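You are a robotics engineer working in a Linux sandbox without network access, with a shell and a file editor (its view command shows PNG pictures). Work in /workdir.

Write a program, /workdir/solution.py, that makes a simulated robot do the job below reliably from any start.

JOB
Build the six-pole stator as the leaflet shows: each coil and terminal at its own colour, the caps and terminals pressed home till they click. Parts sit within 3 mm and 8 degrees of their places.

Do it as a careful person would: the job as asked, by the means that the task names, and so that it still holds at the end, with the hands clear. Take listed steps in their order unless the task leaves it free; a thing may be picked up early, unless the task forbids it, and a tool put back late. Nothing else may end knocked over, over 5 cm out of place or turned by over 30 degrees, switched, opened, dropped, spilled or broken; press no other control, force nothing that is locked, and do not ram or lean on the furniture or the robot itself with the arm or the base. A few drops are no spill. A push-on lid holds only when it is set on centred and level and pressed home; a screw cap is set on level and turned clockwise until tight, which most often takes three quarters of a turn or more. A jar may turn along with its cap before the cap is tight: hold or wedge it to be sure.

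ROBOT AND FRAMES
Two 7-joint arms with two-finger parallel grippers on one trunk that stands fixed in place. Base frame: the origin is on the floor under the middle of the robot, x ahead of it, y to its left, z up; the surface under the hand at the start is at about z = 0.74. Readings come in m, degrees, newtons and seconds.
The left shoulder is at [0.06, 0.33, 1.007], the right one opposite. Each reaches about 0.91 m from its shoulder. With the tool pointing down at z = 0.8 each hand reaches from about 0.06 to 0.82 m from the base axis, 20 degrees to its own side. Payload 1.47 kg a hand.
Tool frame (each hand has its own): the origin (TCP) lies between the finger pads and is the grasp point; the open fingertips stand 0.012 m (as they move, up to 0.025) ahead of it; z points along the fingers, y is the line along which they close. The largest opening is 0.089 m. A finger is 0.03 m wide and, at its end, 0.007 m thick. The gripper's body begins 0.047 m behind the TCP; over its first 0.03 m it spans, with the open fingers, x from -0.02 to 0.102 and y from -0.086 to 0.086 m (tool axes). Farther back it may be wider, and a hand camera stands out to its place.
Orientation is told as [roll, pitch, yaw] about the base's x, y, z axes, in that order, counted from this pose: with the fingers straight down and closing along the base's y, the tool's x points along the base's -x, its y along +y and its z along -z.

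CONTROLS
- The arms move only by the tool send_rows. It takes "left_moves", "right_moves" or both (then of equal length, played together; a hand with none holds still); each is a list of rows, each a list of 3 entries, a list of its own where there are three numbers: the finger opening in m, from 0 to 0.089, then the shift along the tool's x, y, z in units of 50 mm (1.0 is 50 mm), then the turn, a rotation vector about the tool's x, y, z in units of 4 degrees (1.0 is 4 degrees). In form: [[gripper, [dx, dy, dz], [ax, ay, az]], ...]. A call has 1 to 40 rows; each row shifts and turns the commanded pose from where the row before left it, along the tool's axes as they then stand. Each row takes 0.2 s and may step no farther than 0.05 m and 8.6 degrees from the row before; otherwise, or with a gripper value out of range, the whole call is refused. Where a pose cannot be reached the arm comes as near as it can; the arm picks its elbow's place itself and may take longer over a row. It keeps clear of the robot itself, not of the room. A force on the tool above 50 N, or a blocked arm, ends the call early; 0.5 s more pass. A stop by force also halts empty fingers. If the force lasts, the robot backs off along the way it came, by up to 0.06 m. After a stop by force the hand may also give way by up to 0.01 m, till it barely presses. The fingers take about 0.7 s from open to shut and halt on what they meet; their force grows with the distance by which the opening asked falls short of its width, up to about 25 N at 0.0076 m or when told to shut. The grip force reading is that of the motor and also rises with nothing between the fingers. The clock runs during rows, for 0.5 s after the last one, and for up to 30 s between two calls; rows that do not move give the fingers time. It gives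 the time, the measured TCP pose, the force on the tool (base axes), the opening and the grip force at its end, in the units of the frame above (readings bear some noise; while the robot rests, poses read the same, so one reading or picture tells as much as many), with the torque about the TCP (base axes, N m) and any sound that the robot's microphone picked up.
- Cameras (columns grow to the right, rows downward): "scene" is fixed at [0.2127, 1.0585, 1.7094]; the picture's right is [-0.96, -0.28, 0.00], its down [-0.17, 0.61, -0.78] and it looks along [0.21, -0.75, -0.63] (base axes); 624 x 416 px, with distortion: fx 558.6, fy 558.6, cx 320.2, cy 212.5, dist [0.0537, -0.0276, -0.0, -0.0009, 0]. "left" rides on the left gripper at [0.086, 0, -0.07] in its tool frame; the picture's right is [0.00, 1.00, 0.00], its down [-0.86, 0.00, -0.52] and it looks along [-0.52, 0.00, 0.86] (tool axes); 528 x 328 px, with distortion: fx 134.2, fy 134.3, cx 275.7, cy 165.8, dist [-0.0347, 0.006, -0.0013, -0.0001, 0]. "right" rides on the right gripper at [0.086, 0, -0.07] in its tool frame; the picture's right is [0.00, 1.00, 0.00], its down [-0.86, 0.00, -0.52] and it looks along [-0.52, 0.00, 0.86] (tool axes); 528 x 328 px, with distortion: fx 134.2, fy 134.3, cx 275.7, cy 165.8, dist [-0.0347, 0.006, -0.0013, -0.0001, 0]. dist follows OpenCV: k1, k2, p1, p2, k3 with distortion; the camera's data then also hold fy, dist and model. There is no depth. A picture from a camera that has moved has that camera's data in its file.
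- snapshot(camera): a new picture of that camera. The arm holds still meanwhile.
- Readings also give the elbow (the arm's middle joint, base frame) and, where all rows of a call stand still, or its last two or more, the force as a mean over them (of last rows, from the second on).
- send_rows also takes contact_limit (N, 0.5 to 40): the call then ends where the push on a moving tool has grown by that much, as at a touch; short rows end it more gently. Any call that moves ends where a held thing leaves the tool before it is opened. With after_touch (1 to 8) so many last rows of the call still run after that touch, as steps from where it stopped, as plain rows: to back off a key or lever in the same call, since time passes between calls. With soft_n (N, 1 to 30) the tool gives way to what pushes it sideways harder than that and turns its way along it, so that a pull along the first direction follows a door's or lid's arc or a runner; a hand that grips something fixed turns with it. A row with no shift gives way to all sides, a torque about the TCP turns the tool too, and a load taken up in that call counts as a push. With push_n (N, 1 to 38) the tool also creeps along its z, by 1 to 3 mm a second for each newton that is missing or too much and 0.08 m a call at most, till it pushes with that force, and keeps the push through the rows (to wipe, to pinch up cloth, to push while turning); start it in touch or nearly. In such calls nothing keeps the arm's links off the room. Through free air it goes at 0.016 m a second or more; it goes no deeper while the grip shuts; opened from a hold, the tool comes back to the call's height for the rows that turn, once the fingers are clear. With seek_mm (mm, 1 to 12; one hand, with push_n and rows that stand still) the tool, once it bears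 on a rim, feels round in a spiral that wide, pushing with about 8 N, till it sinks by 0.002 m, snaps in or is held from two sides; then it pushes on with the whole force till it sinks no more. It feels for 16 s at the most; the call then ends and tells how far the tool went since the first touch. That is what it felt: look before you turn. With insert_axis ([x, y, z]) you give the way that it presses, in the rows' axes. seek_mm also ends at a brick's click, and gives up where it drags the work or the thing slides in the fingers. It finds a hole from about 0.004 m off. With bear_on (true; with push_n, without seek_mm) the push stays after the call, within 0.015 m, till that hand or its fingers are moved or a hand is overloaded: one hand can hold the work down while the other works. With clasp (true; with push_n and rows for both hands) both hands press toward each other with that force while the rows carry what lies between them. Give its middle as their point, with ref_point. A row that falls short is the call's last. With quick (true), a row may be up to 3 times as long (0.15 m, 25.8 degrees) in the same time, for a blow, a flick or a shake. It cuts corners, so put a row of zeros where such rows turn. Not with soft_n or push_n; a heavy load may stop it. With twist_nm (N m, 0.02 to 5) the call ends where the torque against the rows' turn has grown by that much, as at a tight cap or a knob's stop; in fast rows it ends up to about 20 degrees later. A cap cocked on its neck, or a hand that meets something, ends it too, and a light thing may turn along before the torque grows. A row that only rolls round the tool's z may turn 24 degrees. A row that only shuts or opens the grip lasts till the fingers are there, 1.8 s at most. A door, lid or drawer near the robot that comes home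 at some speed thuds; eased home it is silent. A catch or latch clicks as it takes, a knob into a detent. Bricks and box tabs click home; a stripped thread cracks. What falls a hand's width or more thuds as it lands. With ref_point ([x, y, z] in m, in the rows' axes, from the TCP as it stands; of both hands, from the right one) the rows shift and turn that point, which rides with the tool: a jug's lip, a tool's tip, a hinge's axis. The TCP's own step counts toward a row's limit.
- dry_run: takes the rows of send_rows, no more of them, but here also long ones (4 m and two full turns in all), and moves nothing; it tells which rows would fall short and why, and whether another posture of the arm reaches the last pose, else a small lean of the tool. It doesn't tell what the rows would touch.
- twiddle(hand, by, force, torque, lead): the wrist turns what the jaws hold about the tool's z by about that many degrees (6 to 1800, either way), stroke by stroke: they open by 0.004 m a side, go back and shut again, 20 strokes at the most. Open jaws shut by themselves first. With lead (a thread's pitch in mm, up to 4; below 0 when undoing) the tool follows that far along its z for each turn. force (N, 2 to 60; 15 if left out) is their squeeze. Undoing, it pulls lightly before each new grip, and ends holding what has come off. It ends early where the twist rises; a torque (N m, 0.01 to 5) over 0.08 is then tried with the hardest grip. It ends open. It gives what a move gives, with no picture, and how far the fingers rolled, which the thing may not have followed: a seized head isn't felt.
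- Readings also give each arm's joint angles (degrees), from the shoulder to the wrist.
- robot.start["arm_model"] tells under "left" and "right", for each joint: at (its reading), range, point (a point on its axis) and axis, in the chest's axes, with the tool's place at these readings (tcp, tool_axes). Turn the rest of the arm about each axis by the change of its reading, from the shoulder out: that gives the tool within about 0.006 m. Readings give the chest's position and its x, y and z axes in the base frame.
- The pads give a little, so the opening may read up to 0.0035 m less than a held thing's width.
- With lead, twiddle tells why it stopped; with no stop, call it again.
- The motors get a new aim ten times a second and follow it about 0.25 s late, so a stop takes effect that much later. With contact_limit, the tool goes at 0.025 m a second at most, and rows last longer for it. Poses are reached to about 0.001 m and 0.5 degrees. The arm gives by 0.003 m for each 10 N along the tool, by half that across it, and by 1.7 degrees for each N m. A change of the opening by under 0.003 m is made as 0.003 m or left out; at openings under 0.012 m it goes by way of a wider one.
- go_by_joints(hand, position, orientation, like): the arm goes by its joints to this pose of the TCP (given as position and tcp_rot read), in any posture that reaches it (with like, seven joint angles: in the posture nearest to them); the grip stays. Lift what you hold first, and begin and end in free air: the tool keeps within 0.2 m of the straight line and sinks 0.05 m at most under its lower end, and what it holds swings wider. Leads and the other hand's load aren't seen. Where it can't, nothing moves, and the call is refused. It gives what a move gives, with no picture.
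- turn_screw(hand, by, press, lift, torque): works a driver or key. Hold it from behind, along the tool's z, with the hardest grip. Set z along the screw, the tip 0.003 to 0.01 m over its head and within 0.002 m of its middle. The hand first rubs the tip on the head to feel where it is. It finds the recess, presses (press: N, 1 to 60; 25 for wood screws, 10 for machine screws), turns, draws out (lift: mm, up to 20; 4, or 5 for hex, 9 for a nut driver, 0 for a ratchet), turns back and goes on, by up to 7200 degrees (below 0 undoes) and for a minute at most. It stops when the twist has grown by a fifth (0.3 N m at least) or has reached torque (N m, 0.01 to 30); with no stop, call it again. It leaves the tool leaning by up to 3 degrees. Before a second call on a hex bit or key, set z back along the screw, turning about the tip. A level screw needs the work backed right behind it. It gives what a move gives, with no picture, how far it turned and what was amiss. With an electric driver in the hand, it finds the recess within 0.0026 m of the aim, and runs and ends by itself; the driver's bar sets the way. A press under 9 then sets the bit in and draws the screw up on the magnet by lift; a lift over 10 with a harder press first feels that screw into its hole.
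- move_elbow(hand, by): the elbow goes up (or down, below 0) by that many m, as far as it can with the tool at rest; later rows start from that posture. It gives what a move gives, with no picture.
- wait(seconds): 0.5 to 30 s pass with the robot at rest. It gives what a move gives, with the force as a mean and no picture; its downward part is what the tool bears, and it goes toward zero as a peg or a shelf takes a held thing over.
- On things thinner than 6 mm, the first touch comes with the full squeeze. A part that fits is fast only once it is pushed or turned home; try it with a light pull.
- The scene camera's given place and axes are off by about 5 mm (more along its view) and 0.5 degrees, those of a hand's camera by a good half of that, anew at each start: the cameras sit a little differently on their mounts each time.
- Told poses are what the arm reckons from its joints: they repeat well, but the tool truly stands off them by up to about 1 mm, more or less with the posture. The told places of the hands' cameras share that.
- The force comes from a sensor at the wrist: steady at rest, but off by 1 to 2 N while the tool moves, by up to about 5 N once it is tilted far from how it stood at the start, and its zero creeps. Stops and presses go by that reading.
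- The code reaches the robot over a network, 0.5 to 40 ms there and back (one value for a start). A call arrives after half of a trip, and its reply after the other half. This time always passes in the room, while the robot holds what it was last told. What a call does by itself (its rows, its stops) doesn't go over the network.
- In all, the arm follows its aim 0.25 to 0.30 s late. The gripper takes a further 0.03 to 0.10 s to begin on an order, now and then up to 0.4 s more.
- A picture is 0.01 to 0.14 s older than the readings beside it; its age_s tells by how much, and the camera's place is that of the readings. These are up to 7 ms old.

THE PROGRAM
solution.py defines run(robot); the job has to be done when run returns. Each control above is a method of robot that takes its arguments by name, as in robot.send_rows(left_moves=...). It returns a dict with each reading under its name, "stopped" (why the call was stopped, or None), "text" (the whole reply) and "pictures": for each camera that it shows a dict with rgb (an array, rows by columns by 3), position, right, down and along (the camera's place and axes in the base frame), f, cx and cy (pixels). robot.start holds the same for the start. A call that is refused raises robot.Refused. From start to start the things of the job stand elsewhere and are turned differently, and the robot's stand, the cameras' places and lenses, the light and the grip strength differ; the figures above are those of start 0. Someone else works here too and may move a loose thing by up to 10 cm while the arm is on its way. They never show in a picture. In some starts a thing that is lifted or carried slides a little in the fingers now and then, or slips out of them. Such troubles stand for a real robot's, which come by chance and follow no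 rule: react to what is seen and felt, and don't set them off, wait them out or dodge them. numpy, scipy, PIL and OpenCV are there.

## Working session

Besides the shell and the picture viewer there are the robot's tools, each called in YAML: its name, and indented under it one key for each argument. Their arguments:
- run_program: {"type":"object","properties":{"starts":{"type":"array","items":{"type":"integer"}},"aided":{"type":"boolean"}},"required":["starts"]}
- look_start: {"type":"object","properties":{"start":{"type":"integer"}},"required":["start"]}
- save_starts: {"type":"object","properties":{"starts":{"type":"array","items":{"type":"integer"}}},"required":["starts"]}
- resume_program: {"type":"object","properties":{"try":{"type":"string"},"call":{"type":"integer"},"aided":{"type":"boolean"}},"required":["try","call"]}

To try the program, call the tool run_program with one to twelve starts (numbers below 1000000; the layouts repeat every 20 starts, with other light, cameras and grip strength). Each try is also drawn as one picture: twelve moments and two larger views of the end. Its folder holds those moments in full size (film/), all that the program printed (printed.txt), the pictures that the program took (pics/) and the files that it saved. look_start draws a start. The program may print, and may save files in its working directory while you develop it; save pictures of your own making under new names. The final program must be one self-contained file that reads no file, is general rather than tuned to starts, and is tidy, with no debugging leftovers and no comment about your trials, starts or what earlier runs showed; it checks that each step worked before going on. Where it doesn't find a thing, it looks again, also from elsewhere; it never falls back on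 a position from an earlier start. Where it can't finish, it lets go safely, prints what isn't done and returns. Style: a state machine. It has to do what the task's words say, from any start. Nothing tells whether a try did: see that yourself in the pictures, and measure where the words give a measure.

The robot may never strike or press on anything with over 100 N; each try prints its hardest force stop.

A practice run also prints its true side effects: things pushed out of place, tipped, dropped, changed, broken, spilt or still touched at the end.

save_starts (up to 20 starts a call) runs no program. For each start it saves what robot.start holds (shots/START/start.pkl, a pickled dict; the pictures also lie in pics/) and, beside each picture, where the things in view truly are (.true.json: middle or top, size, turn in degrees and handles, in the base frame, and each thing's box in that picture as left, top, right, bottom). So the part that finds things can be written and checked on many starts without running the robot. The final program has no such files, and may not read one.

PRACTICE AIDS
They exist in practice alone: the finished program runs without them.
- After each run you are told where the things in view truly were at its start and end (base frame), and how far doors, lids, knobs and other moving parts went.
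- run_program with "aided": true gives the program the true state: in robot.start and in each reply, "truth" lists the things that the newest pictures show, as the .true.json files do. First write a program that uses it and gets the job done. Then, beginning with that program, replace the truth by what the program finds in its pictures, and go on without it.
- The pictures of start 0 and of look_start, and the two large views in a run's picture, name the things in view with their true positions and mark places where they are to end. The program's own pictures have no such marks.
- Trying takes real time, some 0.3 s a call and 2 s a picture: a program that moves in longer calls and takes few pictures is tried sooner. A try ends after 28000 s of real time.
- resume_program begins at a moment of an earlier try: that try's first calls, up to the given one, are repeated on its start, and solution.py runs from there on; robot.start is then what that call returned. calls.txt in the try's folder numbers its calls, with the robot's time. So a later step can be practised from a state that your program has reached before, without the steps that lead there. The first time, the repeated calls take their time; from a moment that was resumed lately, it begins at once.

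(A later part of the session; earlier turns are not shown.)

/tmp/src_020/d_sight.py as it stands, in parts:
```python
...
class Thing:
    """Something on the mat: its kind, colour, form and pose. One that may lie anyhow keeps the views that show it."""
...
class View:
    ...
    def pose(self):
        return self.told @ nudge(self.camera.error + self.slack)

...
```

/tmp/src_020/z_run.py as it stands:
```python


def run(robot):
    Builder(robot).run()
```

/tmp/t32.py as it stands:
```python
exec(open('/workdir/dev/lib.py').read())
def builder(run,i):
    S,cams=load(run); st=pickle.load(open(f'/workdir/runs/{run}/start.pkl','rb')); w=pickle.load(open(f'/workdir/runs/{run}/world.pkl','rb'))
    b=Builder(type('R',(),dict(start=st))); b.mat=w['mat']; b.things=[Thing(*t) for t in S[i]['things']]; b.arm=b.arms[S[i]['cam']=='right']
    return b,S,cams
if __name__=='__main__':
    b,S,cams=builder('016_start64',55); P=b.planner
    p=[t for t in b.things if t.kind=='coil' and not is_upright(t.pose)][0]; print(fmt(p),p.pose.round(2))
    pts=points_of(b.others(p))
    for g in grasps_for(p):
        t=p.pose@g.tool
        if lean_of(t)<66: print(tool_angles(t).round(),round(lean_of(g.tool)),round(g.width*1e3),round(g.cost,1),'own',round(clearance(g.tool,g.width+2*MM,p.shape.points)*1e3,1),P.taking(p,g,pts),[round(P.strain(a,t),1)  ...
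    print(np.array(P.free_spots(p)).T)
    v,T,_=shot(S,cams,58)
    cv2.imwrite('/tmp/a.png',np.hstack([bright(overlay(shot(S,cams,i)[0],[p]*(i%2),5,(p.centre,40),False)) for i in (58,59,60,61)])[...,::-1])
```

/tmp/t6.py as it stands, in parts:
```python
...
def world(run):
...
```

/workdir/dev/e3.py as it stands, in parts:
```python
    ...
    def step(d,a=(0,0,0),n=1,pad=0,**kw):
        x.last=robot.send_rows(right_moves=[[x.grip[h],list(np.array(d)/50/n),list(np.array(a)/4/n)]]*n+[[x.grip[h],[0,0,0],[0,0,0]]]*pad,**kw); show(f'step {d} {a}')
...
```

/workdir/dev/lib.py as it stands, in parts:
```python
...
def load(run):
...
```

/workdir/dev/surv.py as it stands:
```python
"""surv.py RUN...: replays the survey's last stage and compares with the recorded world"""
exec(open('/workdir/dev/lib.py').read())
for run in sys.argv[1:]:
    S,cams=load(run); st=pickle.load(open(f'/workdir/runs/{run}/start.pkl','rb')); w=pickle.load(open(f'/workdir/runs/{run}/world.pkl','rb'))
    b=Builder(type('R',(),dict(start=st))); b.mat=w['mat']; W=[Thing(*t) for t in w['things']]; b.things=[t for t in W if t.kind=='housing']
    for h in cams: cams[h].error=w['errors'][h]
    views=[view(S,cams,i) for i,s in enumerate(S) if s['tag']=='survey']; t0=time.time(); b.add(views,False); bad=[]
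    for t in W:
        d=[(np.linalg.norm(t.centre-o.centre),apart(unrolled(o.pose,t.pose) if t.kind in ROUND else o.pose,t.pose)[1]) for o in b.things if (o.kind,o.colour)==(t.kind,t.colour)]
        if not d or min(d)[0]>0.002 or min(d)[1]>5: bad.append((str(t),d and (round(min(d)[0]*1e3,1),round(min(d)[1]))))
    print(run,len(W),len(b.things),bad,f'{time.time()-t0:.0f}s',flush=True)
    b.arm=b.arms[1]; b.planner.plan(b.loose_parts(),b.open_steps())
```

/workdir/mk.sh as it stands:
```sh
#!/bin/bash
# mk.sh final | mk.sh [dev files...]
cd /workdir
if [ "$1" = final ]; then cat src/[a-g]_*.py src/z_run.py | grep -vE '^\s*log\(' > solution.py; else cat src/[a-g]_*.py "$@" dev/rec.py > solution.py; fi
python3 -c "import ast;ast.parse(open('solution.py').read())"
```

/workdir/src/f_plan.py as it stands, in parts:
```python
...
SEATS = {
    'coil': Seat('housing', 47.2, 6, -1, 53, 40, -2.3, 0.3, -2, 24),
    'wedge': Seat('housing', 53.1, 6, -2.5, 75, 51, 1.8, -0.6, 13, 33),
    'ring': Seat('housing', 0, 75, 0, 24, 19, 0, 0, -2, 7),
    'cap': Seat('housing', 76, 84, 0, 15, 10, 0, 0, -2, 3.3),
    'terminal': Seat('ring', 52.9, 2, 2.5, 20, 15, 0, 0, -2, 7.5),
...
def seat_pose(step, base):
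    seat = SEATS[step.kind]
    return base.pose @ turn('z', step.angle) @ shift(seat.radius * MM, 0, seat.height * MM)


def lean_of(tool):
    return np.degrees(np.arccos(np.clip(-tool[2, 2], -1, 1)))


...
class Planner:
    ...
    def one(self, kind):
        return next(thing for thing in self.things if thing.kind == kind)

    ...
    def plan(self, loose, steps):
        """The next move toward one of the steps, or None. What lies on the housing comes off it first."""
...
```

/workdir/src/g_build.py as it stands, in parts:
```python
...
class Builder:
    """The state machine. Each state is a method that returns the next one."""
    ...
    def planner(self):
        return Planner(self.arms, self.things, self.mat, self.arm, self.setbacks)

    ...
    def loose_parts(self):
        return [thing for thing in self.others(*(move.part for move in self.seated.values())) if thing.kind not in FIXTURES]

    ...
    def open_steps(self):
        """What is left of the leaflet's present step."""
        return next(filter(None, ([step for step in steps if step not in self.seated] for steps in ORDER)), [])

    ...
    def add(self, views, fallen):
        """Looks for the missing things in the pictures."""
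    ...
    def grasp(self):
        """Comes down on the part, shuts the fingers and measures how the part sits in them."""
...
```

```bash
cd /workdir; cat > /tmp/t51.py <<'EOF'
exec(open('/tmp/t35.py').read().split("if __name__=='__main__':\n    b=prep")[0])
seen=set()
for d in sorted(glob.glob('/workdir/runs/0[12][0-9]_start*'),reverse=True):
    lay=int(d.split('start')[-1])%20
    if lay in seen or lay%2!=int(sys.argv[1]) or not os.path.exists(d+'/world.pkl'): continue
    seen.add(lay); w=pickle.load(open(d+'/world.pkl','rb')); st=pickle.load(open(d+'/start.pkl','rb'))
    b=Builder(type('R',(),dict(start=st))); b.things=[Thing(*t) for t in w['things']]; b.mat=w['mat']; b.arm=b.arms[1]; out=[]; t0=time.time(); n=0
    while b.open_steps() and n<40:
        m=b.planner.plan(b.loose_parts(),b.open_steps()); n+=1
        if m is None: out.append('NONE '+str(b.open_steps()[0])); break
        if m.part.kind=='terminal' or not m.step or m.cost>3: out.append(f"{m.part.kind[:2]}{m.arm.side[0].upper()} {lean_of(m.part.pose@m.grasp.tool):.0f}>{lean_of(m.goal@m.grasp.tool):.0f}{'' if m.step else '*'} c{m.cost:.1f}")
        m.part.pose=m.goal; b.arm=m.arm
        if m.step: b.seated[m.step]=m; m.part.pose=seat_pose(m.step,b.one(SEATS[m.step.kind].base))
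    print(lay,' | '.join(out),f'({time.time()-t0:.0f}s)',flush=True)
EOF
(python3 /tmp/t51.py 0 > /tmp/o1.txt &); python3 /tmp/t51.py 1; sleep 20; cat /tmp/o1.txt
```

```text
7 teR 11>0* c9.7 | teR 60>30 c4.6 | teR 0>0* c10.5 | teR 60>30 c6.0 | teR 15>15* c11.2 | teR 60>30 c5.3 (15s)
5 teR 60>30 c4.9 | teL 45>45 c7.2 | teR 0>0* c11.1 | teR 60>30 c5.9 (9s)
3 teR 60>30 c5.6 | teR 30>30* c10.4 | teR 60>30 c6.0 | teR 0>0* c9.8 | teR 60>30 c5.3 (11s)
1 teR 0>0 c0.8 | teR 45>45 c6.6 | teR 0>0 c0.8 (8s)
19 teR 0>0* c10.7 | teR 60>30 c4.6 | teL 60>30 c6.7 | teR 30>30* c11.2 | teL 60>30 c6.1 (13s)
17 caR 0>0 c3.2 | teR 60>30 c6.3 | teL 30>30* c11.5 | teL 60>30 c6.0 | teL 45>45 c7.6 (10s)
15 weL 15>15* c1.7 | weL 15>15* c2.9 | teR 30>30* c9.0 | teR 60>30 c4.6 | teR 0>0* c10.5 | teR 60>30 c6.0 | teR 60>30 c5.1 (15s)
13 teR 45>45 c7.7 | teR 60>30 c6.0 | teR 0>0* c9.8 | teR 60>30 c5.3 (9s)
11 weL 15>15* c1.0 | weL 15>15* c4.2 | teR 60>30 c5.1 | teR 60>30 c6.0 | teR 0>0* c13.1 | teL 60>30 c5.8 (19s)
9 teR 60>30 c6.0 | teL 45>45 c7.2 | teR 60>30 c7.9 (9s)
6 teR 0>0 c0.8 | teR 30>30* c10.4 | teR 60>30 c6.0 | teR 60>30 c6.4 (9s)
4 teR 0>0 c0.8 | teR 60>30 c6.0 | teR 60>30 c6.9 (8s)
2 teR 45>45 c8.0 | teR 0>0* c11.0 | teR 45>45 c6.5 | teR 60>30 c6.6 (10s)
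0 coL 15>15* c2.0 | teR 30>30* c9.0 | teR 60>30 c4.6 | teR 30>30* c10.4 | teR 60>30 c6.0 | teR 60>30 c6.3 (12s)
8 weL 0>0 c3.0 | teR 45>45 c7.5 | teR 45>45 c6.5 | teR 0>0 c0.8 (9s)
18 teR 0>0* c9.9 | teR 60>30 c4.6 | teR 60>30 c6.0 | teR 30>30* c10.5 | teL 60>30 c6.1 (12s)
16 teR 60>30 c5.1 | teR 0>0* c11.0 | teR 60>30 c6.0 | teR 45>45 c6.7 (9s)
14 teR 60>30 c6.2 | teR 0>0* c11.4 | teR 60>30 c6.0 | teR 15>15* c12.1 | teR 60>30 c6.3 (15s)
12 teR 45>45 c7.5 | teR 0>0* c10.5 | teR 60>30 c6.0 | teR 30>30* c9.8 | teR 60>30 c5.3 (14s)
10 weL 15>15* c1.0 | teR 0>0* c9.4 | teR 60>30 c4.6 | teR 60>30 c6.0 | teR 60>30 c6.9 (11s)
```

```bash
cd /workdir; for r in 020_start135 019_start131 019_start130 019_start120 021_start160; do echo $r; grep "plan \(wedge\|.* coil\).* None" runs/$r/log.txt | cut -c1-150; done; ./mk.sh; python3 dev/surv.py 020_start132 | tail -3
```

```text
020_start135
  plan wedge              734.7    51.8   0.0 yaw  -29.1 tilt   0.0 left None cost 1.7 pick [ -0.   15.  150.9] goal [520.9 100.  740. ] [ 0. 15. -0.]
  plan wedge              791.4   370.0  -0.0 yaw   39.6 tilt   0.0 left None cost 2.9 pick [   0.    15.  -140.4] goal [542.  138.9 740. ] [ 0. 15. 9
019_start131
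  plan wedge              743.9   127.2   0.0 yaw  172.7 tilt   0.0 left None cost 1.0 pick [ -0.  -15.   -7.3] goal [563.1 250.  740. ] [  0. -15. 18
  plan wedge              843.8   429.2   0.0 yaw   78.0 tilt   0.0 left None cost 4.2 pick [ -0.  15. 168.] goal [561.5 249.  740. ] [ -0.  15. -30.]
019_start130
  plan wedge              705.4    31.8   0.0 yaw  -38.7 tilt   0.0 left None cost 1.0 pick [ -0.   15.  141.3] goal [569.  254.6 740. ] [ -0.  15. -3
019_start120
  plan yellow coil        699.4    16.1   0.0 yaw  -51.5 tilt   0.0 left None cost 2.0 pick [  0.   15.  128.5] goal [422.7  38.7 740. ] [  0.  15. -6
021_start160
  plan yellow coil        499.8   -21.7  51.2 yaw   85.9 tilt   0.5 right None cost 0.0 pick [  0.1  -0.5 -94.1] goal [420.6  40.  740. ] [  0.  -0. 1
  plan yellow coil        699.2    15.8  -0.0 yaw  -51.8 tilt   0.0 left None cost 2.0 pick [  0.   15.  128.2] goal [422.7  38.7 740. ] [  0.  15. -6
  plan red coil           454.1    49.9  16.8 yaw   75.7 tilt  90.5 left None cost 8.0 pick [  0.  -30.5  75.7] goal [422.   38.6 740. ] [   0.    60.
020_start132 22 22 [('leaflet', (np.float64(8.8), 1)), ('block', (np.float64(0.0), 180))] 25s
```

run_program:
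  starts: [180,181,182,183,184,185,186,187,188,189,190,191]
  aided: true

```text
start 180: the program ran to its end; ended at 1619 s after 872 calls; force stops 0; side effects: none; picture: runs/022_start180/film.png
truly, at the start (base frame, m): yellow-topped pole coil middle [0.427, -0.053, 0.774], turned 85.0 degrees; green-topped pole coil middle [0.719, 0.137, 0.774], turned -173.0 degrees; red-topped pole coil middle [0.403, 0.274, 0.774], turned 95.0 degrees; yellow-topped pole coil middle [0.701, 0.015, 0.774], turned -52.0 degrees; green-topped pole coil middle [0.504, 0.197, 0.774], turned 56.0 degrees; red-topped pole coil middle [0.588, 0.221, 0.774], turned 140.0 degrees; cream pole wedge middle [0.538, 0.092, 0.774], turned -48.0 degrees; cream pole wedge middle [0.46, 0.144, 0.774], turned -84.0 degrees; cream pole wedge middle [0.574, 0.357, 0.774], turned 156.0 degrees; cream pole wedge middle [0.711, 0.348, 0.774], turned -133.0 degrees; cream pole wedge middle [0.689, 0.457, 0.774], turned 60.0 degrees; cream pole wedge middle [0.593, 0.291, 0.774], turned -4.0 degrees; black connection ring middle [0.645, -0.268, 0.747], turned 73.0 degrees; white push cap middle [0.636, -0.468, 0.747], turned -4.0 degrees; white push cap middle [0.568, -0.482, 0.747], turned -177.0 degrees; white push cap middle [0.73, -0.458, 0.747], turned -121.0 degrees
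truly, at the end (base frame, m): yellow-topped pole coil middle [0.571, 0.019, 0.78], turned 90.0 degrees; green-topped pole coil middle [0.613, -0.054, 0.78], turned -31.0 degrees; red-topped pole coil middle [0.612, -0.005, 0.78], turned 30.0 degrees; yellow-topped pole coil middle [0.57, -0.078, 0.78], turned -90.0 degrees; green-topped pole coil middle [0.528, -0.005, 0.78], turned 151.0 degrees; red-topped pole coil middle [0.528, -0.054, 0.78], turned -150.0 degrees; cream pole wedge middle [0.595, -0.074, 0.78], turned -61.0 degrees; cream pole wedge middle [0.622, -0.029, 0.78], turned 0.0 degrees; cream pole wedge middle [0.545, 0.014, 0.78], turned 123.0 degrees; cream pole wedge middle [0.518, -0.03, 0.78], turned -178.0 degrees; cream pole wedge middle [0.543, -0.075, 0.78], turned -120.0 degrees; cream pole wedge middle [0.596, 0.015, 0.78], turned 62.0 degrees; black connection ring middle [0.58, -0.03, 0.821], turned -90.0 degrees; white push cap middle [0.646, -0.03, 0.831], turned 28.0 degrees; white push cap middle [0.542, -0.101, 0.831], turned -123.0 degrees; white push cap middle [0.542, 0.04, 0.831], turned -48.0 degrees
Done.

start 181: the program ran to its end; ended at 1294 s after 698 calls; force stops 0; side effects: none; picture: runs/022_start181/film.png
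truly, at the start (base frame, m): yellow-topped pole coil middle [0.292, 0.081, 0.774], turned 46.0 degrees; green-topped pole coil middle [0.371, 0.246, 0.774], turned 108.0 degrees; red-topped pole coil middle [0.299, 0.354, 0.774], turned -151.0 degrees; yellow-topped pole coil middle [0.438, 0.111, 0.774], turned -124.0 degrees; green-topped pole coil middle [0.339, 0.16, 0.774], turned 13.0 degrees; red-topped pole coil middle [0.439, 0.353, 0.774], turned 53.0 degrees; cream pole wedge middle [0.48, 0.204, 0.774], turned 137.0 degrees; cream pole wedge middle [0.289, -0.079, 0.774], turned -19.0 degrees; cream pole wedge middle [0.342, 0.025, 0.774], turned 80.0 degrees; cream pole wedge middle [0.643, 0.364, 0.774], turned 112.0 degrees; cream pole wedge middle [0.494, 0.154, 0.774], turned 27.0 degrees; cream pole wedge middle [0.622, 0.088, 0.774], turned -127.0 degrees; black connection ring middle [0.506, -0.232, 0.747], turned -100.0 degrees; white push cap middle [0.444, -0.391, 0.747], turned 79.0 degrees; white push cap middle [0.391, -0.388, 0.747], turned 162.0 degrees; white push cap middle [0.522, -0.358, 0.747], turned -175.0 degrees
truly, at the end (base frame, m): yellow-topped pole coil middle [0.47, 0.018, 0.78], turned 90.0 degrees; green-topped pole coil middle [0.511, -0.054, 0.78], turned -30.0 degrees; red-topped pole coil middle [0.512, -0.006, 0.78], turned 31.0 degrees; yellow-topped pole coil middle [0.47, -0.078, 0.78], turned -89.0 degrees; green-topped pole coil middle [0.428, -0.006, 0.78], turned 150.0 degrees; red-topped pole coil middle [0.429, -0.054, 0.78], turned -151.0 degrees; cream pole wedge middle [0.444, -0.076, 0.78], turned -119.0 degrees; cream pole wedge middle [0.419, -0.03, 0.78], turned 180.0 degrees; cream pole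 wedge middle [0.522, -0.031, 0.78], turned -1.0 degrees; cream pole wedge middle [0.495, -0.074, 0.78], turned -59.0 degrees; cream pole wedge middle [0.496, 0.015, 0.78], turned 59.0 degrees; cream pole wedge middle [0.444, 0.014, 0.78], turned 120.0 degrees; black connection ring middle [0.481, -0.03, 0.821], turned -90.0 degrees; white push cap middle [0.442, -0.101, 0.831], turned -73.0 degrees; white push cap middle [0.546, -0.03, 0.831], turned 14.0 degrees; white push cap middle [0.442, 0.04, 0.831], turned -143.0 degrees
Done.

start 182: the program ran to its end; ended at 1416 s after 772 calls; force stops 0; side effects: none; picture: runs/022_start182/film.png
truly, at the start (base frame, m): yellow-topped pole coil middle [0.319, 0.053, 0.774], turned -13.0 degrees; green-topped pole coil middle [0.387, 0.12, 0.774], turned 178.0 degrees; red-topped pole coil middle [0.369, 0.4, 0.774], turned 4.0 degrees; yellow-topped pole coil middle [0.426, 0.192, 0.774], turned 157.0 degrees; green-topped pole coil middle [0.342, 0.203, 0.774], turned 88.0 degrees; red-topped pole coil middle [0.429, 0.296, 0.774], turned -97.0 degrees; cream pole wedge middle [0.325, -0.007, 0.774], turned 133.0 degrees; cream pole wedge middle [0.573, 0.188, 0.774], turned -88.0 degrees; cream pole wedge middle [0.608, -0.195, 0.774], turned -54.0 degrees; cream pole wedge middle [0.31, 0.308, 0.774], turned -40.0 degrees; cream pole wedge middle [0.556, 0.125, 0.774], turned 143.0 degrees; cream pole wedge middle [0.494, 0.236, 0.774], turned 76.0 degrees; black connection ring middle [0.482, -0.223, 0.747], turned -75.0 degrees; white push cap middle [0.428, -0.349, 0.747], turned -171.0 degrees; white push cap middle [0.573, -0.371, 0.747], turned -73.0 degrees; white push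 cap middle [0.632, -0.251, 0.747], turned 171.0 degrees
truly, at the end (base frame, m): yellow-topped pole coil middle [0.47, 0.018, 0.78], turned 90.0 degrees; green-topped pole coil middle [0.428, -0.005, 0.78], turned 150.0 degrees; red-topped pole coil middle [0.428, -0.054, 0.78], turned -150.0 degrees; yellow-topped pole coil middle [0.47, -0.078, 0.78], turned -89.0 degrees; green-topped pole coil middle [0.512, -0.054, 0.78], turned -30.0 degrees; red-topped pole coil middle [0.512, -0.005, 0.78], turned 30.0 degrees; cream pole wedge middle [0.444, -0.076, 0.78], turned -121.0 degrees; cream pole wedge middle [0.495, 0.014, 0.78], turned 60.0 degrees; cream pole wedge middle [0.495, -0.075, 0.78], turned -59.0 degrees; cream pole wedge middle [0.418, -0.029, 0.78], turned -180.0 degrees; cream pole wedge middle [0.522, -0.03, 0.78], turned 0.0 degrees; cream pole wedge middle [0.444, 0.014, 0.78], turned 120.0 degrees; black connection ring middle [0.481, -0.03, 0.821], turned -90.0 degrees; white push cap middle [0.442, 0.04, 0.831], turned -115.0 degrees; white push cap middle [0.442, -0.101, 0.831], turned -162.0 degrees; white push cap middle [0.546, -0.03, 0.831], turned 18.0 degrees
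Done.

start 183: the program ran to its end; ended at 1362 s after 752 calls; force stops 0; side effects: none; picture: runs/022_start183/film.png
truly, at the start (base frame, m): yellow-topped pole coil middle [0.322, 0.113, 0.774], turned 103.0 degrees; green-topped pole coil middle [0.511, 0.16, 0.774], turned 164.0 degrees; red-topped pole coil middle [0.347, 0.355, 0.774], turned -40.0 degrees; yellow-topped pole coil middle [0.516, 0.089, 0.774], turned 85.0 degrees; green-topped pole coil middle [0.447, 0.139, 0.774], turned 158.0 degrees; red-topped pole coil middle [0.348, 0.27, 0.774], turned -46.0 degrees; cream pole wedge middle [0.312, 0.014, 0.774], turned -45.0 degrees; cream pole wedge middle [0.572, 0.257, 0.774], turned -10.0 degrees; cream pole wedge middle [0.627, -0.081, 0.774], turned 10.0 degrees; cream pole wedge middle [0.703, 0.381, 0.774], turned 145.0 degrees; cream pole wedge middle [0.52, 0.273, 0.774], turned -98.0 degrees; cream pole wedge middle [0.503, 0.389, 0.774], turned -9.0 degrees; black connection ring middle [0.542, -0.229, 0.747], turned 159.0 degrees; white push cap middle [0.52, -0.364, 0.747], turned 72.0 degrees; white push cap middle [0.414, -0.48, 0.747], turned 6.0 degrees; white push cap middle [0.589, -0.386, 0.747], turned 14.0 degrees
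truly, at the end (base frame, m): yellow-topped pole coil middle [0.469, -0.079, 0.78], turned -89.0 degrees; green-topped pole coil middle [0.428, -0.005, 0.78], turned 150.0 degrees; red-topped pole coil middle [0.512, -0.006, 0.78], turned 30.0 degrees; yellow-topped pole coil middle [0.47, 0.019, 0.78], turned 90.0 degrees; green-topped pole coil middle [0.512, -0.054, 0.78], turned -30.0 degrees; red-topped pole coil middle [0.428, -0.055, 0.78], turned -150.0 degrees; cream pole wedge middle [0.523, -0.03, 0.78], turned 0.0 degrees; cream pole wedge middle [0.496, 0.015, 0.78], turned 58.0 degrees; cream pole wedge middle [0.495, -0.074, 0.78], turned -59.0 degrees; cream pole wedge middle [0.444, -0.076, 0.78], turned -120.0 degrees; cream pole wedge middle [0.444, 0.016, 0.78], turned 120.0 degrees; cream pole wedge middle [0.419, -0.031, 0.78], turned 180.0 degrees; black connection ring middle [0.48, -0.03, 0.821], turned -90.0 degrees; green phase terminal middle [0.417, -0.031, 0.835], turned 153.0 degrees
Done.

start 184: the program ran to its end; ended at 1273 s after 716 calls; force stops 1, the hardest at 95 N; side effects: none; picture: runs/022_start184/film.png
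truly, at the start (base frame, m): yellow-topped pole coil middle [0.388, 0.215, 0.774], turned -32.0 degrees; green-topped pole coil middle [0.515, 0.175, 0.774], turned -125.0 degrees; red-topped pole coil middle [0.351, 0.375, 0.774], turned -68.0 degrees; yellow-topped pole coil middle [0.386, 0.112, 0.774], turned -86.0 degrees; green-topped pole coil middle [0.348, 0.28, 0.774], turned -68.0 degrees; red-topped pole coil middle [0.513, 0.277, 0.774], turned 25.0 degrees; cream pole wedge middle [0.617, 0.315, 0.774], turned -141.0 degrees; cream pole wedge middle [0.605, 0.401, 0.774], turned 28.0 degrees; cream pole wedge middle [0.522, 0.364, 0.774], turned -14.0 degrees; cream pole wedge middle [0.588, 0.231, 0.774], turned 50.0 degrees; cream pole wedge middle [0.755, 0.327, 0.774], turned -52.0 degrees; cream pole wedge middle [0.454, 0.208, 0.774], turned -143.0 degrees; black connection ring middle [0.561, -0.19, 0.747], turned -81.0 degrees; white push cap middle [0.448, -0.305, 0.747], turned 135.0 degrees; white push cap middle [0.501, -0.348, 0.747], turned 10.0 degrees; white push cap middle [0.562, -0.309, 0.747], turned 110.0 degrees
truly, at the end (base frame, m): yellow-topped pole coil middle [0.52, -0.028, 0.78], turned -89.0 degrees; green-topped pole coil middle [0.562, -0.005, 0.78], turned -29.0 degrees; red-topped pole coil middle [0.478, -0.004, 0.78], turned -150.0 degrees; yellow-topped pole coil middle [0.52, 0.068, 0.78], turned 89.0 degrees; green-topped pole coil middle [0.478, 0.044, 0.78], turned 150.0 degrees; red-topped pole coil middle [0.561, 0.044, 0.78], turned 30.0 degrees; cream pole wedge middle [0.493, 0.065, 0.78], turned 119.0 degrees; cream pole wedge middle [0.494, -0.025, 0.78], turned -120.0 degrees; cream pole wedge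 middle [0.468, 0.019, 0.78], turned 179.0 degrees; cream pole wedge middle [0.545, 0.064, 0.78], turned 60.0 degrees; cream pole wedge middle [0.545, -0.026, 0.78], turned -59.0 degrees; cream pole wedge middle [0.572, 0.019, 0.78], turned -1.0 degrees; black connection ring middle [0.531, 0.02, 0.821], turned -90.0 degrees; white push cap middle [0.596, 0.02, 0.831], turned 68.0 degrees; white push cap middle [0.492, -0.051, 0.831], turned 23.0 degrees; white push cap middle [0.492, 0.09, 0.831], turned 80.0 degrees
Done.

start 185: the program ran to its end; ended at 1204 s after 647 calls; force stops 0; side effects: none; picture: runs/022_start185/film.png
truly, at the start (base frame, m): yellow-topped pole coil middle [0.375, 0.177, 0.774], turned 175.0 degrees; green-topped pole coil middle [0.438, 0.263, 0.774], turned -2.0 degrees; red-topped pole coil middle [0.49, 0.321, 0.774], turned -177.0 degrees; yellow-topped pole coil middle [0.341, 0.099, 0.774], turned 0.0 degrees; green-topped pole coil middle [0.293, 0.292, 0.774], turned 7.0 degrees; red-topped pole coil middle [0.555, 0.328, 0.774], turned 147.0 degrees; cream pole wedge middle [0.583, 0.043, 0.774], turned -30.0 degrees; cream pole wedge middle [0.534, 0.157, 0.774], turned -164.0 degrees; cream pole wedge middle [0.289, -0.006, 0.774], turned -27.0 degrees; cream pole wedge middle [0.306, 0.444, 0.774], turned -65.0 degrees; cream pole wedge middle [0.372, 0.242, 0.774], turned -85.0 degrees; cream pole wedge middle [0.596, 0.125, 0.774], turned -67.0 degrees; black connection ring middle [0.52, -0.213, 0.747], turned -85.0 degrees; white push cap middle [0.408, -0.127, 0.747], turned -33.0 degrees; white push cap middle [0.395, -0.327, 0.747], turned -106.0 degrees; white push cap middle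 [0.735, -0.181, 0.747], turned 149.0 degrees
truly, at the end (base frame, m): yellow-topped pole coil middle [0.47, -0.028, 0.78], turned -90.0 degrees; green-topped pole coil middle [0.511, -0.004, 0.78], turned -30.0 degrees; red-topped pole coil middle [0.428, -0.004, 0.78], turned -150.0 degrees; yellow-topped pole coil middle [0.47, 0.068, 0.78], turned 90.0 degrees; green-topped pole coil middle [0.428, 0.044, 0.78], turned 149.0 degrees; red-topped pole coil middle [0.511, 0.044, 0.78], turned 30.0 degrees; cream pole wedge middle [0.496, 0.064, 0.78], turned 60.0 degrees; cream pole wedge middle [0.418, 0.019, 0.78], turned -179.0 degrees; cream pole wedge middle [0.496, -0.025, 0.78], turned -60.0 degrees; cream pole wedge middle [0.443, -0.025, 0.78], turned -121.0 degrees; cream pole wedge middle [0.443, 0.065, 0.78], turned 120.0 degrees; black connection ring middle [0.48, 0.02, 0.821], turned -90.0 degrees; white push cap middle [0.442, -0.051, 0.831], turned -179.0 degrees; white push cap middle [0.546, 0.02, 0.831], turned 51.0 degrees; white push cap middle [0.442, 0.09, 0.831], turned -172.0 degrees; yellow phase terminal middle [0.424, 0.047, 0.835], turned 136.0 degrees
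Done.

start 186: the program ran to its end; ended at 1144 s after 621 calls; force stops 0; side effects: none; picture: runs/022_start186/film.png
truly, at the start (base frame, m): yellow-topped pole coil middle [0.36, 0.012, 0.774], turned -40.0 degrees; green-topped pole coil middle [0.475, 0.226, 0.774], turned -166.0 degrees; red-topped pole coil middle [0.399, 0.178, 0.774], turned -46.0 degrees; yellow-topped pole coil middle [0.547, 0.085, 0.774], turned 7.0 degrees; green-topped pole coil middle [0.341, 0.114, 0.774], turned 3.0 degrees; red-topped pole coil middle [0.586, 0.305, 0.774], turned -62.0 degrees; cream pole wedge middle [0.718, 0.198, 0.774], turned -158.0 degrees; cream pole wedge middle [0.481, 0.152, 0.774], turned 142.0 degrees; cream pole wedge middle [0.581, 0.03, 0.774], turned 71.0 degrees; cream pole wedge middle [0.639, 0.152, 0.774], turned -131.0 degrees; cream pole wedge middle [0.656, 0.254, 0.774], turned 99.0 degrees; cream pole wedge middle [0.359, 0.245, 0.774], turned 128.0 degrees; black connection ring middle [0.55, -0.29, 0.747], turned 9.0 degrees; white push cap middle [0.435, -0.434, 0.747], turned 27.0 degrees; white push cap middle [0.561, -0.483, 0.747], turned 5.0 degrees; white push cap middle [0.541, -0.407, 0.747], turned -77.0 degrees
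truly, at the end (base frame, m): yellow-topped pole coil middle [0.52, -0.128, 0.78], turned -90.0 degrees; green-topped pole coil middle [0.478, -0.055, 0.78], turned 150.0 degrees; red-topped pole coil middle [0.562, -0.056, 0.78], turned 30.0 degrees; yellow-topped pole coil middle [0.52, -0.031, 0.78], turned 90.0 degrees; green-topped pole coil middle [0.562, -0.105, 0.78], turned -30.0 degrees; red-topped pole coil middle [0.478, -0.105, 0.78], turned -150.0 degrees; cream pole wedge middle [0.467, -0.08, 0.78], turned -180.0 degrees; cream pole wedge middle [0.547, -0.035, 0.78], turned 59.0 degrees; cream pole wedge middle [0.572, -0.08, 0.78], turned 0.0 degrees; cream pole wedge middle [0.493, -0.035, 0.78], turned 120.0 degrees; cream pole wedge middle [0.545, -0.124, 0.78], turned -60.0 degrees; cream pole wedge middle [0.494, -0.126, 0.78], turned -120.0 degrees; black connection ring middle [0.53, -0.08, 0.821], turned -90.0 degrees; white push cap middle [0.492, -0.151, 0.831], turned 24.0 degrees; white push cap middle [0.492, -0.01, 0.831], turned -33.0 degrees; yellow phase terminal middle [0.474, -0.054, 0.835], turned 119.0 degrees
Done.

start 187: the program ran to its end; ended at 1442 s after 829 calls; force stops 0; side effects: none; picture: runs/022_start187/film.png
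truly, at the start (base frame, m): yellow-topped pole coil middle [0.249, 0.122, 0.774], turned 80.0 degrees; green-topped pole coil middle [0.473, 0.205, 0.774], turned -150.0 degrees; red-topped pole coil middle [0.422, 0.343, 0.774], turned 53.0 degrees; yellow-topped pole coil middle [0.419, 0.114, 0.774], turned -108.0 degrees; green-topped pole coil middle [0.282, 0.221, 0.774], turned 52.0 degrees; red-topped pole coil middle [0.537, 0.253, 0.774], turned 161.0 degrees; cream pole wedge middle [0.357, 0.141, 0.774], turned 55.0 degrees; cream pole wedge middle [0.259, -0.063, 0.774], turned -97.0 degrees; cream pole wedge middle [0.347, 0.332, 0.774], turned 138.0 degrees; cream pole wedge middle [0.27, 0.015, 0.774], turned -147.0 degrees; cream pole wedge middle [0.456, 0.416, 0.774], turned -161.0 degrees; cream pole wedge middle [0.275, 0.311, 0.774], turned -125.0 degrees; black connection ring middle [0.427, -0.276, 0.747], turned -86.0 degrees; white push cap middle [0.532, -0.279, 0.747], turned -63.0 degrees; white push cap middle [0.515, -0.427, 0.747], turned 77.0 degrees; white push cap middle [0.568, -0.258, 0.747], turned -33.0 degrees
truly, at the end (base frame, m): yellow-topped pole coil middle [0.42, -0.078, 0.78], turned -90.0 degrees; green-topped pole coil middle [0.378, -0.006, 0.78], turned 150.0 degrees; red-topped pole coil middle [0.462, -0.006, 0.78], turned 29.0 degrees; yellow-topped pole coil middle [0.42, 0.017, 0.78], turned 90.0 degrees; green-topped pole coil middle [0.462, -0.054, 0.78], turned -30.0 degrees; red-topped pole coil middle [0.378, -0.055, 0.78], turned -150.0 degrees; cream pole wedge middle [0.394, 0.014, 0.78], turned 120.0 degrees; cream pole wedge middle [0.447, 0.015, 0.78], turned 59.0 degrees; cream pole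 wedge middle [0.367, -0.03, 0.78], turned -180.0 degrees; cream pole wedge middle [0.472, -0.029, 0.78], turned -1.0 degrees; cream pole wedge middle [0.446, -0.075, 0.78], turned -62.0 degrees; cream pole wedge middle [0.394, -0.075, 0.78], turned -121.0 degrees; black connection ring middle [0.43, -0.03, 0.821], turned -90.0 degrees; white push cap middle [0.392, 0.04, 0.831], turned -67.0 degrees; white push cap middle [0.392, -0.101, 0.831], turned 8.0 degrees; white push cap middle [0.496, -0.03, 0.831], turned 57.0 degrees
Done.

start 188: the program ran to its end; ended at 1132 s after 610 calls; force stops 0; side effects: none; picture: runs/022_start188/film.png
truly, at the start (base frame, m): yellow-topped pole coil middle [0.385, 0.15, 0.774], turned 172.0 degrees; green-topped pole coil middle [0.526, 0.171, 0.774], turned -24.0 degrees; red-topped pole coil middle [0.287, 0.321, 0.774], turned -125.0 degrees; yellow-topped pole coil middle [0.302, 0.028, 0.774], turned 180.0 degrees; green-topped pole coil middle [0.297, 0.092, 0.774], turned -79.0 degrees; red-topped pole coil middle [0.379, 0.214, 0.774], turned 99.0 degrees; cream pole wedge middle [0.468, 0.131, 0.774], turned 74.0 degrees; cream pole wedge middle [0.566, 0.072, 0.774], turned -22.0 degrees; cream pole wedge middle [0.52, 0.333, 0.774], turned -70.0 degrees; cream pole wedge middle [0.368, 0.284, 0.774], turned -117.0 degrees; cream pole wedge middle [0.544, -0.126, 0.774], turned 131.0 degrees; cream pole wedge middle [0.255, 0.391, 0.774], turned 175.0 degrees; black connection ring middle [0.44, -0.266, 0.747], turned -180.0 degrees; white push cap middle [0.25, -0.339, 0.747], turned -97.0 degrees; white push cap middle [0.512, -0.379, 0.747], turned 58.0 degrees; white push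 cap middle [0.568, -0.351, 0.747], turned 0.0 degrees
truly, at the end (base frame, m): yellow-topped pole coil middle [0.42, -0.128, 0.78], turned -90.0 degrees; green-topped pole coil middle [0.461, -0.104, 0.78], turned -30.0 degrees; red-topped pole coil middle [0.378, -0.105, 0.78], turned -150.0 degrees; yellow-topped pole coil middle [0.42, -0.032, 0.78], turned 90.0 degrees; green-topped pole coil middle [0.378, -0.056, 0.78], turned 149.0 degrees; red-topped pole coil middle [0.462, -0.055, 0.78], turned 30.0 degrees; cream pole wedge middle [0.446, -0.035, 0.78], turned 61.0 degrees; cream pole wedge middle [0.472, -0.08, 0.78], turned 0.0 degrees; cream pole wedge middle [0.368, -0.08, 0.78], turned 179.0 degrees; cream pole wedge middle [0.393, -0.035, 0.78], turned 117.0 degrees; cream pole wedge middle [0.394, -0.125, 0.78], turned -120.0 degrees; cream pole wedge middle [0.445, -0.125, 0.78], turned -60.0 degrees; black connection ring middle [0.431, -0.08, 0.821], turned -90.0 degrees; white push cap middle [0.392, -0.01, 0.831], turned 61.0 degrees; yellow phase terminal middle [0.374, -0.054, 0.835], turned 121.0 degrees; green phase terminal middle [0.367, -0.081, 0.835], turned 180.0 degrees
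Done.

start 189: the program ran to its end; ended at 1355 s after 713 calls; force stops 0; side effects: none; picture: runs/022_start189/film.png
truly, at the start (base frame, m): yellow-topped pole coil middle [0.246, 0.137, 0.774], turned 135.0 degrees; green-topped pole coil middle [0.369, 0.235, 0.774], turned 54.0 degrees; red-topped pole coil middle [0.339, 0.375, 0.774], turned 174.0 degrees; yellow-topped pole coil middle [0.388, 0.164, 0.774], turned 51.0 degrees; green-topped pole coil middle [0.31, 0.311, 0.774], turned -119.0 degrees; red-topped pole coil middle [0.489, 0.236, 0.774], turned -3.0 degrees; cream pole wedge middle [0.617, -0.076, 0.774], turned -178.0 degrees; cream pole wedge middle [0.301, 0.124, 0.774], turned -96.0 degrees; cream pole wedge middle [0.282, -0.012, 0.774], turned -95.0 degrees; cream pole wedge middle [0.501, 0.172, 0.774], turned -112.0 degrees; cream pole wedge middle [0.256, 0.427, 0.774], turned 131.0 degrees; cream pole wedge middle [0.48, 0.481, 0.774], turned 81.0 degrees; black connection ring middle [0.481, -0.182, 0.747], turned -90.0 degrees; white push cap middle [0.294, -0.333, 0.747], turned -77.0 degrees; white push cap middle [0.319, -0.3, 0.747], turned 12.0 degrees; white push cap middle [0.478, -0.34, 0.747], turned 34.0 degrees
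truly, at the end (base frame, m): green-topped pole coil middle [0.378, 0.044, 0.78], turned 150.0 degrees; red-topped pole coil middle [0.378, -0.005, 0.78], turned -150.0 degrees; yellow-topped pole coil middle [0.421, 0.068, 0.78], turned 91.0 degrees; green-topped pole coil middle [0.461, -0.004, 0.78], turned -30.0 degrees; red-topped pole coil middle [0.462, 0.044, 0.78], turned 30.0 degrees; cream pole wedge middle [0.446, 0.065, 0.78], turned 61.0 degrees; cream pole wedge middle [0.473, 0.02, 0.78], turned 0.0 degrees; cream pole wedge middle [0.395, 0.064, 0.78], turned 121.0 degrees; cream pole wedge middle [0.368, 0.02, 0.78], turned -180.0 degrees; cream pole wedge middle [0.395, -0.024, 0.78], turned -120.0 degrees; black connection ring middle [0.431, 0.02, 0.821], turned -90.0 degrees; white push cap middle [0.496, 0.02, 0.831], turned 31.0 degrees; white push cap middle [0.392, -0.051, 0.831], turned 28.0 degrees; white push cap middle [0.392, 0.09, 0.831], turned -22.0 degrees; yellow phase terminal middle [0.375, 0.046, 0.835], turned 31.0 degrees; green phase terminal middle [0.368, 0.02, 0.835], turned 178.0 degrees
Done.

start 190: the program ran to its end; ended at 1286 s after 721 calls; force stops 0; side effects: none; picture: runs/022_start190/film.png
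truly, at the start (base frame, m): yellow-topped pole coil middle [0.392, 0.135, 0.774], turned -104.0 degrees; green-topped pole coil middle [0.63, 0.323, 0.774], turned 138.0 degrees; red-topped pole coil middle [0.423, 0.387, 0.774], turned 131.0 degrees; yellow-topped pole coil middle [0.567, 0.211, 0.774], turned 41.0 degrees; green-topped pole coil middle [0.402, 0.214, 0.774], turned -58.0 degrees; red-topped pole coil middle [0.403, 0.313, 0.774], turned 39.0 degrees; cream pole wedge middle [0.633, 0.145, 0.774], turned -152.0 degrees; cream pole wedge middle [0.511, 0.299, 0.774], turned 108.0 degrees; cream pole wedge middle [0.704, 0.032, 0.774], turned -39.0 degrees; cream pole wedge middle [0.686, 0.166, 0.774], turned -156.0 degrees; cream pole wedge middle [0.569, 0.348, 0.774], turned -177.0 degrees; cream pole wedge middle [0.57, 0.301, 0.774], turned -22.0 degrees; black connection ring middle [0.523, -0.102, 0.747], turned -2.0 degrees; white push cap middle [0.488, -0.229, 0.747], turned 78.0 degrees; white push cap middle [0.638, -0.214, 0.747], turned -51.0 degrees; white push cap middle [0.619, -0.279, 0.747], turned -161.0 degrees
truly, at the end (base frame, m): yellow-topped pole coil middle [0.521, 0.021, 0.78], turned -90.0 degrees; green-topped pole coil middle [0.478, 0.094, 0.78], turned 150.0 degrees; red-topped pole coil middle [0.478, 0.045, 0.78], turned -150.0 degrees; yellow-topped pole coil middle [0.52, 0.118, 0.78], turned 90.0 degrees; green-topped pole coil middle [0.562, 0.045, 0.78], turned -30.0 degrees; red-topped pole coil middle [0.563, 0.094, 0.78], turned 30.0 degrees; cream pole wedge middle [0.572, 0.069, 0.78], turned 0.0 degrees; cream pole wedge middle [0.494, 0.115, 0.78], turned 120.0 degrees; cream pole wedge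 middle [0.546, 0.025, 0.78], turned -60.0 degrees; cream pole wedge middle [0.545, 0.114, 0.78], turned 60.0 degrees; cream pole wedge middle [0.495, 0.026, 0.78], turned -120.0 degrees; cream pole wedge middle [0.468, 0.069, 0.78], turned -180.0 degrees; black connection ring middle [0.531, 0.07, 0.821], turned -90.0 degrees; white push cap middle [0.492, -0.001, 0.831], turned 100.0 degrees; white push cap middle [0.596, 0.07, 0.831], turned -22.0 degrees; white push cap middle [0.492, 0.14, 0.831], turned -105.0 degrees
Done.

start 191: the program ran to its end; ended at 1530 s after 814 calls; force stops 0; side effects: none; picture: runs/022_start191/film.png
truly, at the start (base frame, m): yellow-topped pole coil middle [0.4, 0.141, 0.774], turned -26.0 degrees; green-topped pole coil middle [0.541, 0.322, 0.774], turned -124.0 degrees; red-topped pole coil middle [0.465, 0.413, 0.774], turned 133.0 degrees; yellow-topped pole coil middle [0.724, 0.225, 0.774], turned 31.0 degrees; green-topped pole coil middle [0.571, 0.228, 0.774], turned 153.0 degrees; red-topped pole coil middle [0.62, 0.429, 0.774], turned -44.0 degrees; cream pole wedge middle [0.843, 0.428, 0.774], turned 78.0 degrees; cream pole wedge middle [0.744, 0.127, 0.774], turned 173.0 degrees; cream pole wedge middle [0.715, 0.285, 0.774], turned 124.0 degrees; cream pole wedge middle [0.632, 0.205, 0.774], turned 148.0 degrees; cream pole wedge middle [0.464, 0.287, 0.774], turned -73.0 degrees; cream pole wedge middle [0.689, 0.541, 0.774], turned -34.0 degrees; black connection ring middle [0.586, -0.13, 0.747], turned -111.0 degrees; white push cap middle [0.465, -0.257, 0.747], turned 64.0 degrees; white push cap middle [0.609, -0.3, 0.747], turned 40.0 degrees; yellow phase terminal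 middle [0.419, -0.136, 0.747], turned -68.0 degrees
truly, at the end (base frame, m): yellow-topped pole coil middle [0.57, 0.021, 0.78], turned -90.0 degrees; green-topped pole coil middle [0.528, 0.094, 0.78], turned 150.0 degrees; red-topped pole coil middle [0.612, 0.094, 0.78], turned 30.0 degrees; yellow-topped pole coil middle [0.57, 0.118, 0.78], turned 90.0 degrees; green-topped pole coil middle [0.612, 0.045, 0.78], turned -30.0 degrees; red-topped pole coil middle [0.528, 0.045, 0.78], turned -150.0 degrees; cream pole wedge middle [0.597, 0.024, 0.78], turned -60.0 degrees; cream pole wedge middle [0.543, 0.115, 0.78], turned 121.0 degrees; cream pole wedge middle [0.596, 0.114, 0.78], turned 60.0 degrees; cream pole wedge middle [0.517, 0.069, 0.78], turned -180.0 degrees; black connection ring middle [0.581, 0.07, 0.821], turned -90.0 degrees; white push cap middle [0.542, -0.001, 0.831], turned -103.0 degrees; white push cap middle [0.542, 0.14, 0.831], turned 169.0 degrees; white push cap middle [0.646, 0.07, 0.831], turned 60.0 degrees; yellow phase terminal middle [0.524, 0.096, 0.835], turned 30.0 degrees; green phase terminal middle [0.517, 0.07, 0.835], turned 169.0 degrees
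Done.
```

```bash
cd /workdir; grep -n "passed\|block\|50 N" runs/022_start184/log.txt | grep -v "^[0-9]*: *\(found\|added\|block\)" | cut -c1-260 | head; grep -ho "hardest press[^;]*" runs/022*/log.txt | sort | uniq -c | sort -k4 | tail -5; python3 dev/sm.py 022 | cut -c1-260
```

```text
1283:   [672] send r t1198 n10 [469.2  20.  877.5] [0.2, 0.0, -30.0] F [-0.6, -1.0, 2.4] w 0.0 stopped in row 10 (right hand): the force on the tool passed heard: snap stops so far: 1, the hardest at 95 N
022_start180  | coR p0 | coL> | coL p0 | coL thud DROP SEAR j | coL p5 | coL> | coL> j | coL j p0 | coL DROP SEAR | coL p0 | coL p0 | weL p14 | weL p13 | weL p14 | weL p13 | weL DROP SEAR | weL p13 | weL> LET_ SEAR | weL> | weL DROP SEAR | weL p13 | riR j p0 |
022_start181  j j j | coR p-1 | coL p1 | coL p-1 | coL p36 p34 p36 p0 | coL DROP SEAR | coL p0 | coL> | coL p33 p0 | weL p13 | weL p13 | weL DROP SEAR | weL p13 | weL p14 | weL p43 p45 p13 | weL p14 | riR p0 | caR p4 p7 p1 RATT P22 | caR p0 RATT P22 | caR p0 R
022_start182  j | coR p0 | coR p-1 | coR p0 | coL p0 | coL p0 | coL p0 | weL p14 | weL p14 | weL p14 | weL p14 | weL j p15 | weR j p13 | riR p0 | caR SEAR | caR p1 RATT P30 | caR p0 RATT P22 | caR p0 RATT P22 | teR j p0 RATT PUT_ j | teR SEAR j | teR j j p1 RA
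022_start183  j | coR p0 | coR j p0 | coR p4 | coR p0 | coL p0 | coL DROP SEAR | coL p0 | weL p13 | weL p13 | weL p14 | weL p13 | weL | weL p13 | weR p13 | riR SEAR | riR p3 | caR p4 p4 p0 RATT P12 | caR p0 RATT P22 | caR p1 RATT P12 | teR j DROP SEAR j j | te
022_start184  | coR p-1 | coL p0 | coL p36 p-1 | coL p0 | coL p-1 | coL p2 | weL p14 | weL p13 | weL j p12 | weL p13 | weL DROP SEAR | weL DROP SEAR | weL p14 | weL> | weL DROP SEAR | weL p13 | riR SEAR j | riR p0 | caR p1 RATT P22 | caR p0 RATT P22 | caR DROP
022_start185  j | coR p0 | coL p0 | coL p0 | coL p0 | coL p-1 | coL p0 | weL p13 | weL p14 | weL p13 | weL p13 | weL p14 | weL p13 | riR p14 p0 | caR p1 RATT P30 | caR p0 RATT P22 | caR p1 RATT P22 | teR LET_ SEAR | teR p0 RATT P12 | teL p1 RATT P22 | teR> | t
022_start186  j j j | coR p-1 | coR p0 | coR p-1 | coL p0 | coL p0 | coL p0 | weL p13 | weL p13 | weL p13 | weL p14 | weL p14 | weL p14 | riR j p0 | caR p1 RATT P22 | caR p0 RATT P30 | caR p0 RATT P12 | teR p0 RATT P22 | teR> j j | teR p2 RATT P22 | teR p11 p1
022_start187  j j | coR j p34 p0 | coL p0 | coL p0 | coL j p0 | coL p-1 | coL p0 | weL p14 | weL p13 | weL p14 | weL p14 | weL p13 | weL p14 j | riR p1 | caR p1 RATT P12 | caR p0 RATT P12 | caR p5 p1 RATT P12 | teR> | teR p2 RATT PUT_ | teR p2 RATT PUT_ | teR 
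022_start188  j | coR p0 | coR p0 | coR p0 | coL p0 | coL p0 | coL p0 | weL p13 | weL p13 | weL p13 | weL p14 | weR j p13 | weL p13 | riR p0 | caR p0 RATT P22 | caR p1 RATT P30 | caR p0 RATT P22 | teR p0 RATT P22 | teR j p1 RATT j P22 | teR p0 RATT P22 REPO
022_start189  j j | coL p0 | coL DROP SEAR j | coL> j | coL> | coL p0 | coL p0 | coL p36 p36 p0 | coL p35 p-1 | coL p0 | weL p13 | weL p14 | weL p14 | weL j p14 | weL p13 | weL p13 | riL SEAR | riR p6 | caR p0 RATT P30 | caR p1 RATT P22 | caR p0 RATT P30 | teR
022_start190  | coR p0 | coL DROP SEAR j | coL p0 | coL DROP SEAR | coL p0 | coL p0 | coL p0 | coL p-1 | weL p13 | weL j p13 | weL p13 | weL DROP SEAR j | weL j p14 | weL p14 | weL> | weL j p14 | riL j p0 | caR p5 p5 p1 RATT P22 | caR p0 RATT P22 | caR p5 p6 p
022_start191  j j | coR p4 | coL DROP SEAR j | coL> | coL j p0 | coL p-1 | coL p36 p0 | coL DROP SEAR j j | coL p3 | coL j p0 | weL j p14 | weL p13 | weL p13 | weL j p13 | weL> | weL p13 | weL> j | weL j p13 | riL p17 p8 p17 p6 | caR j p4 p4 p0 RATT P22 | caR 
```

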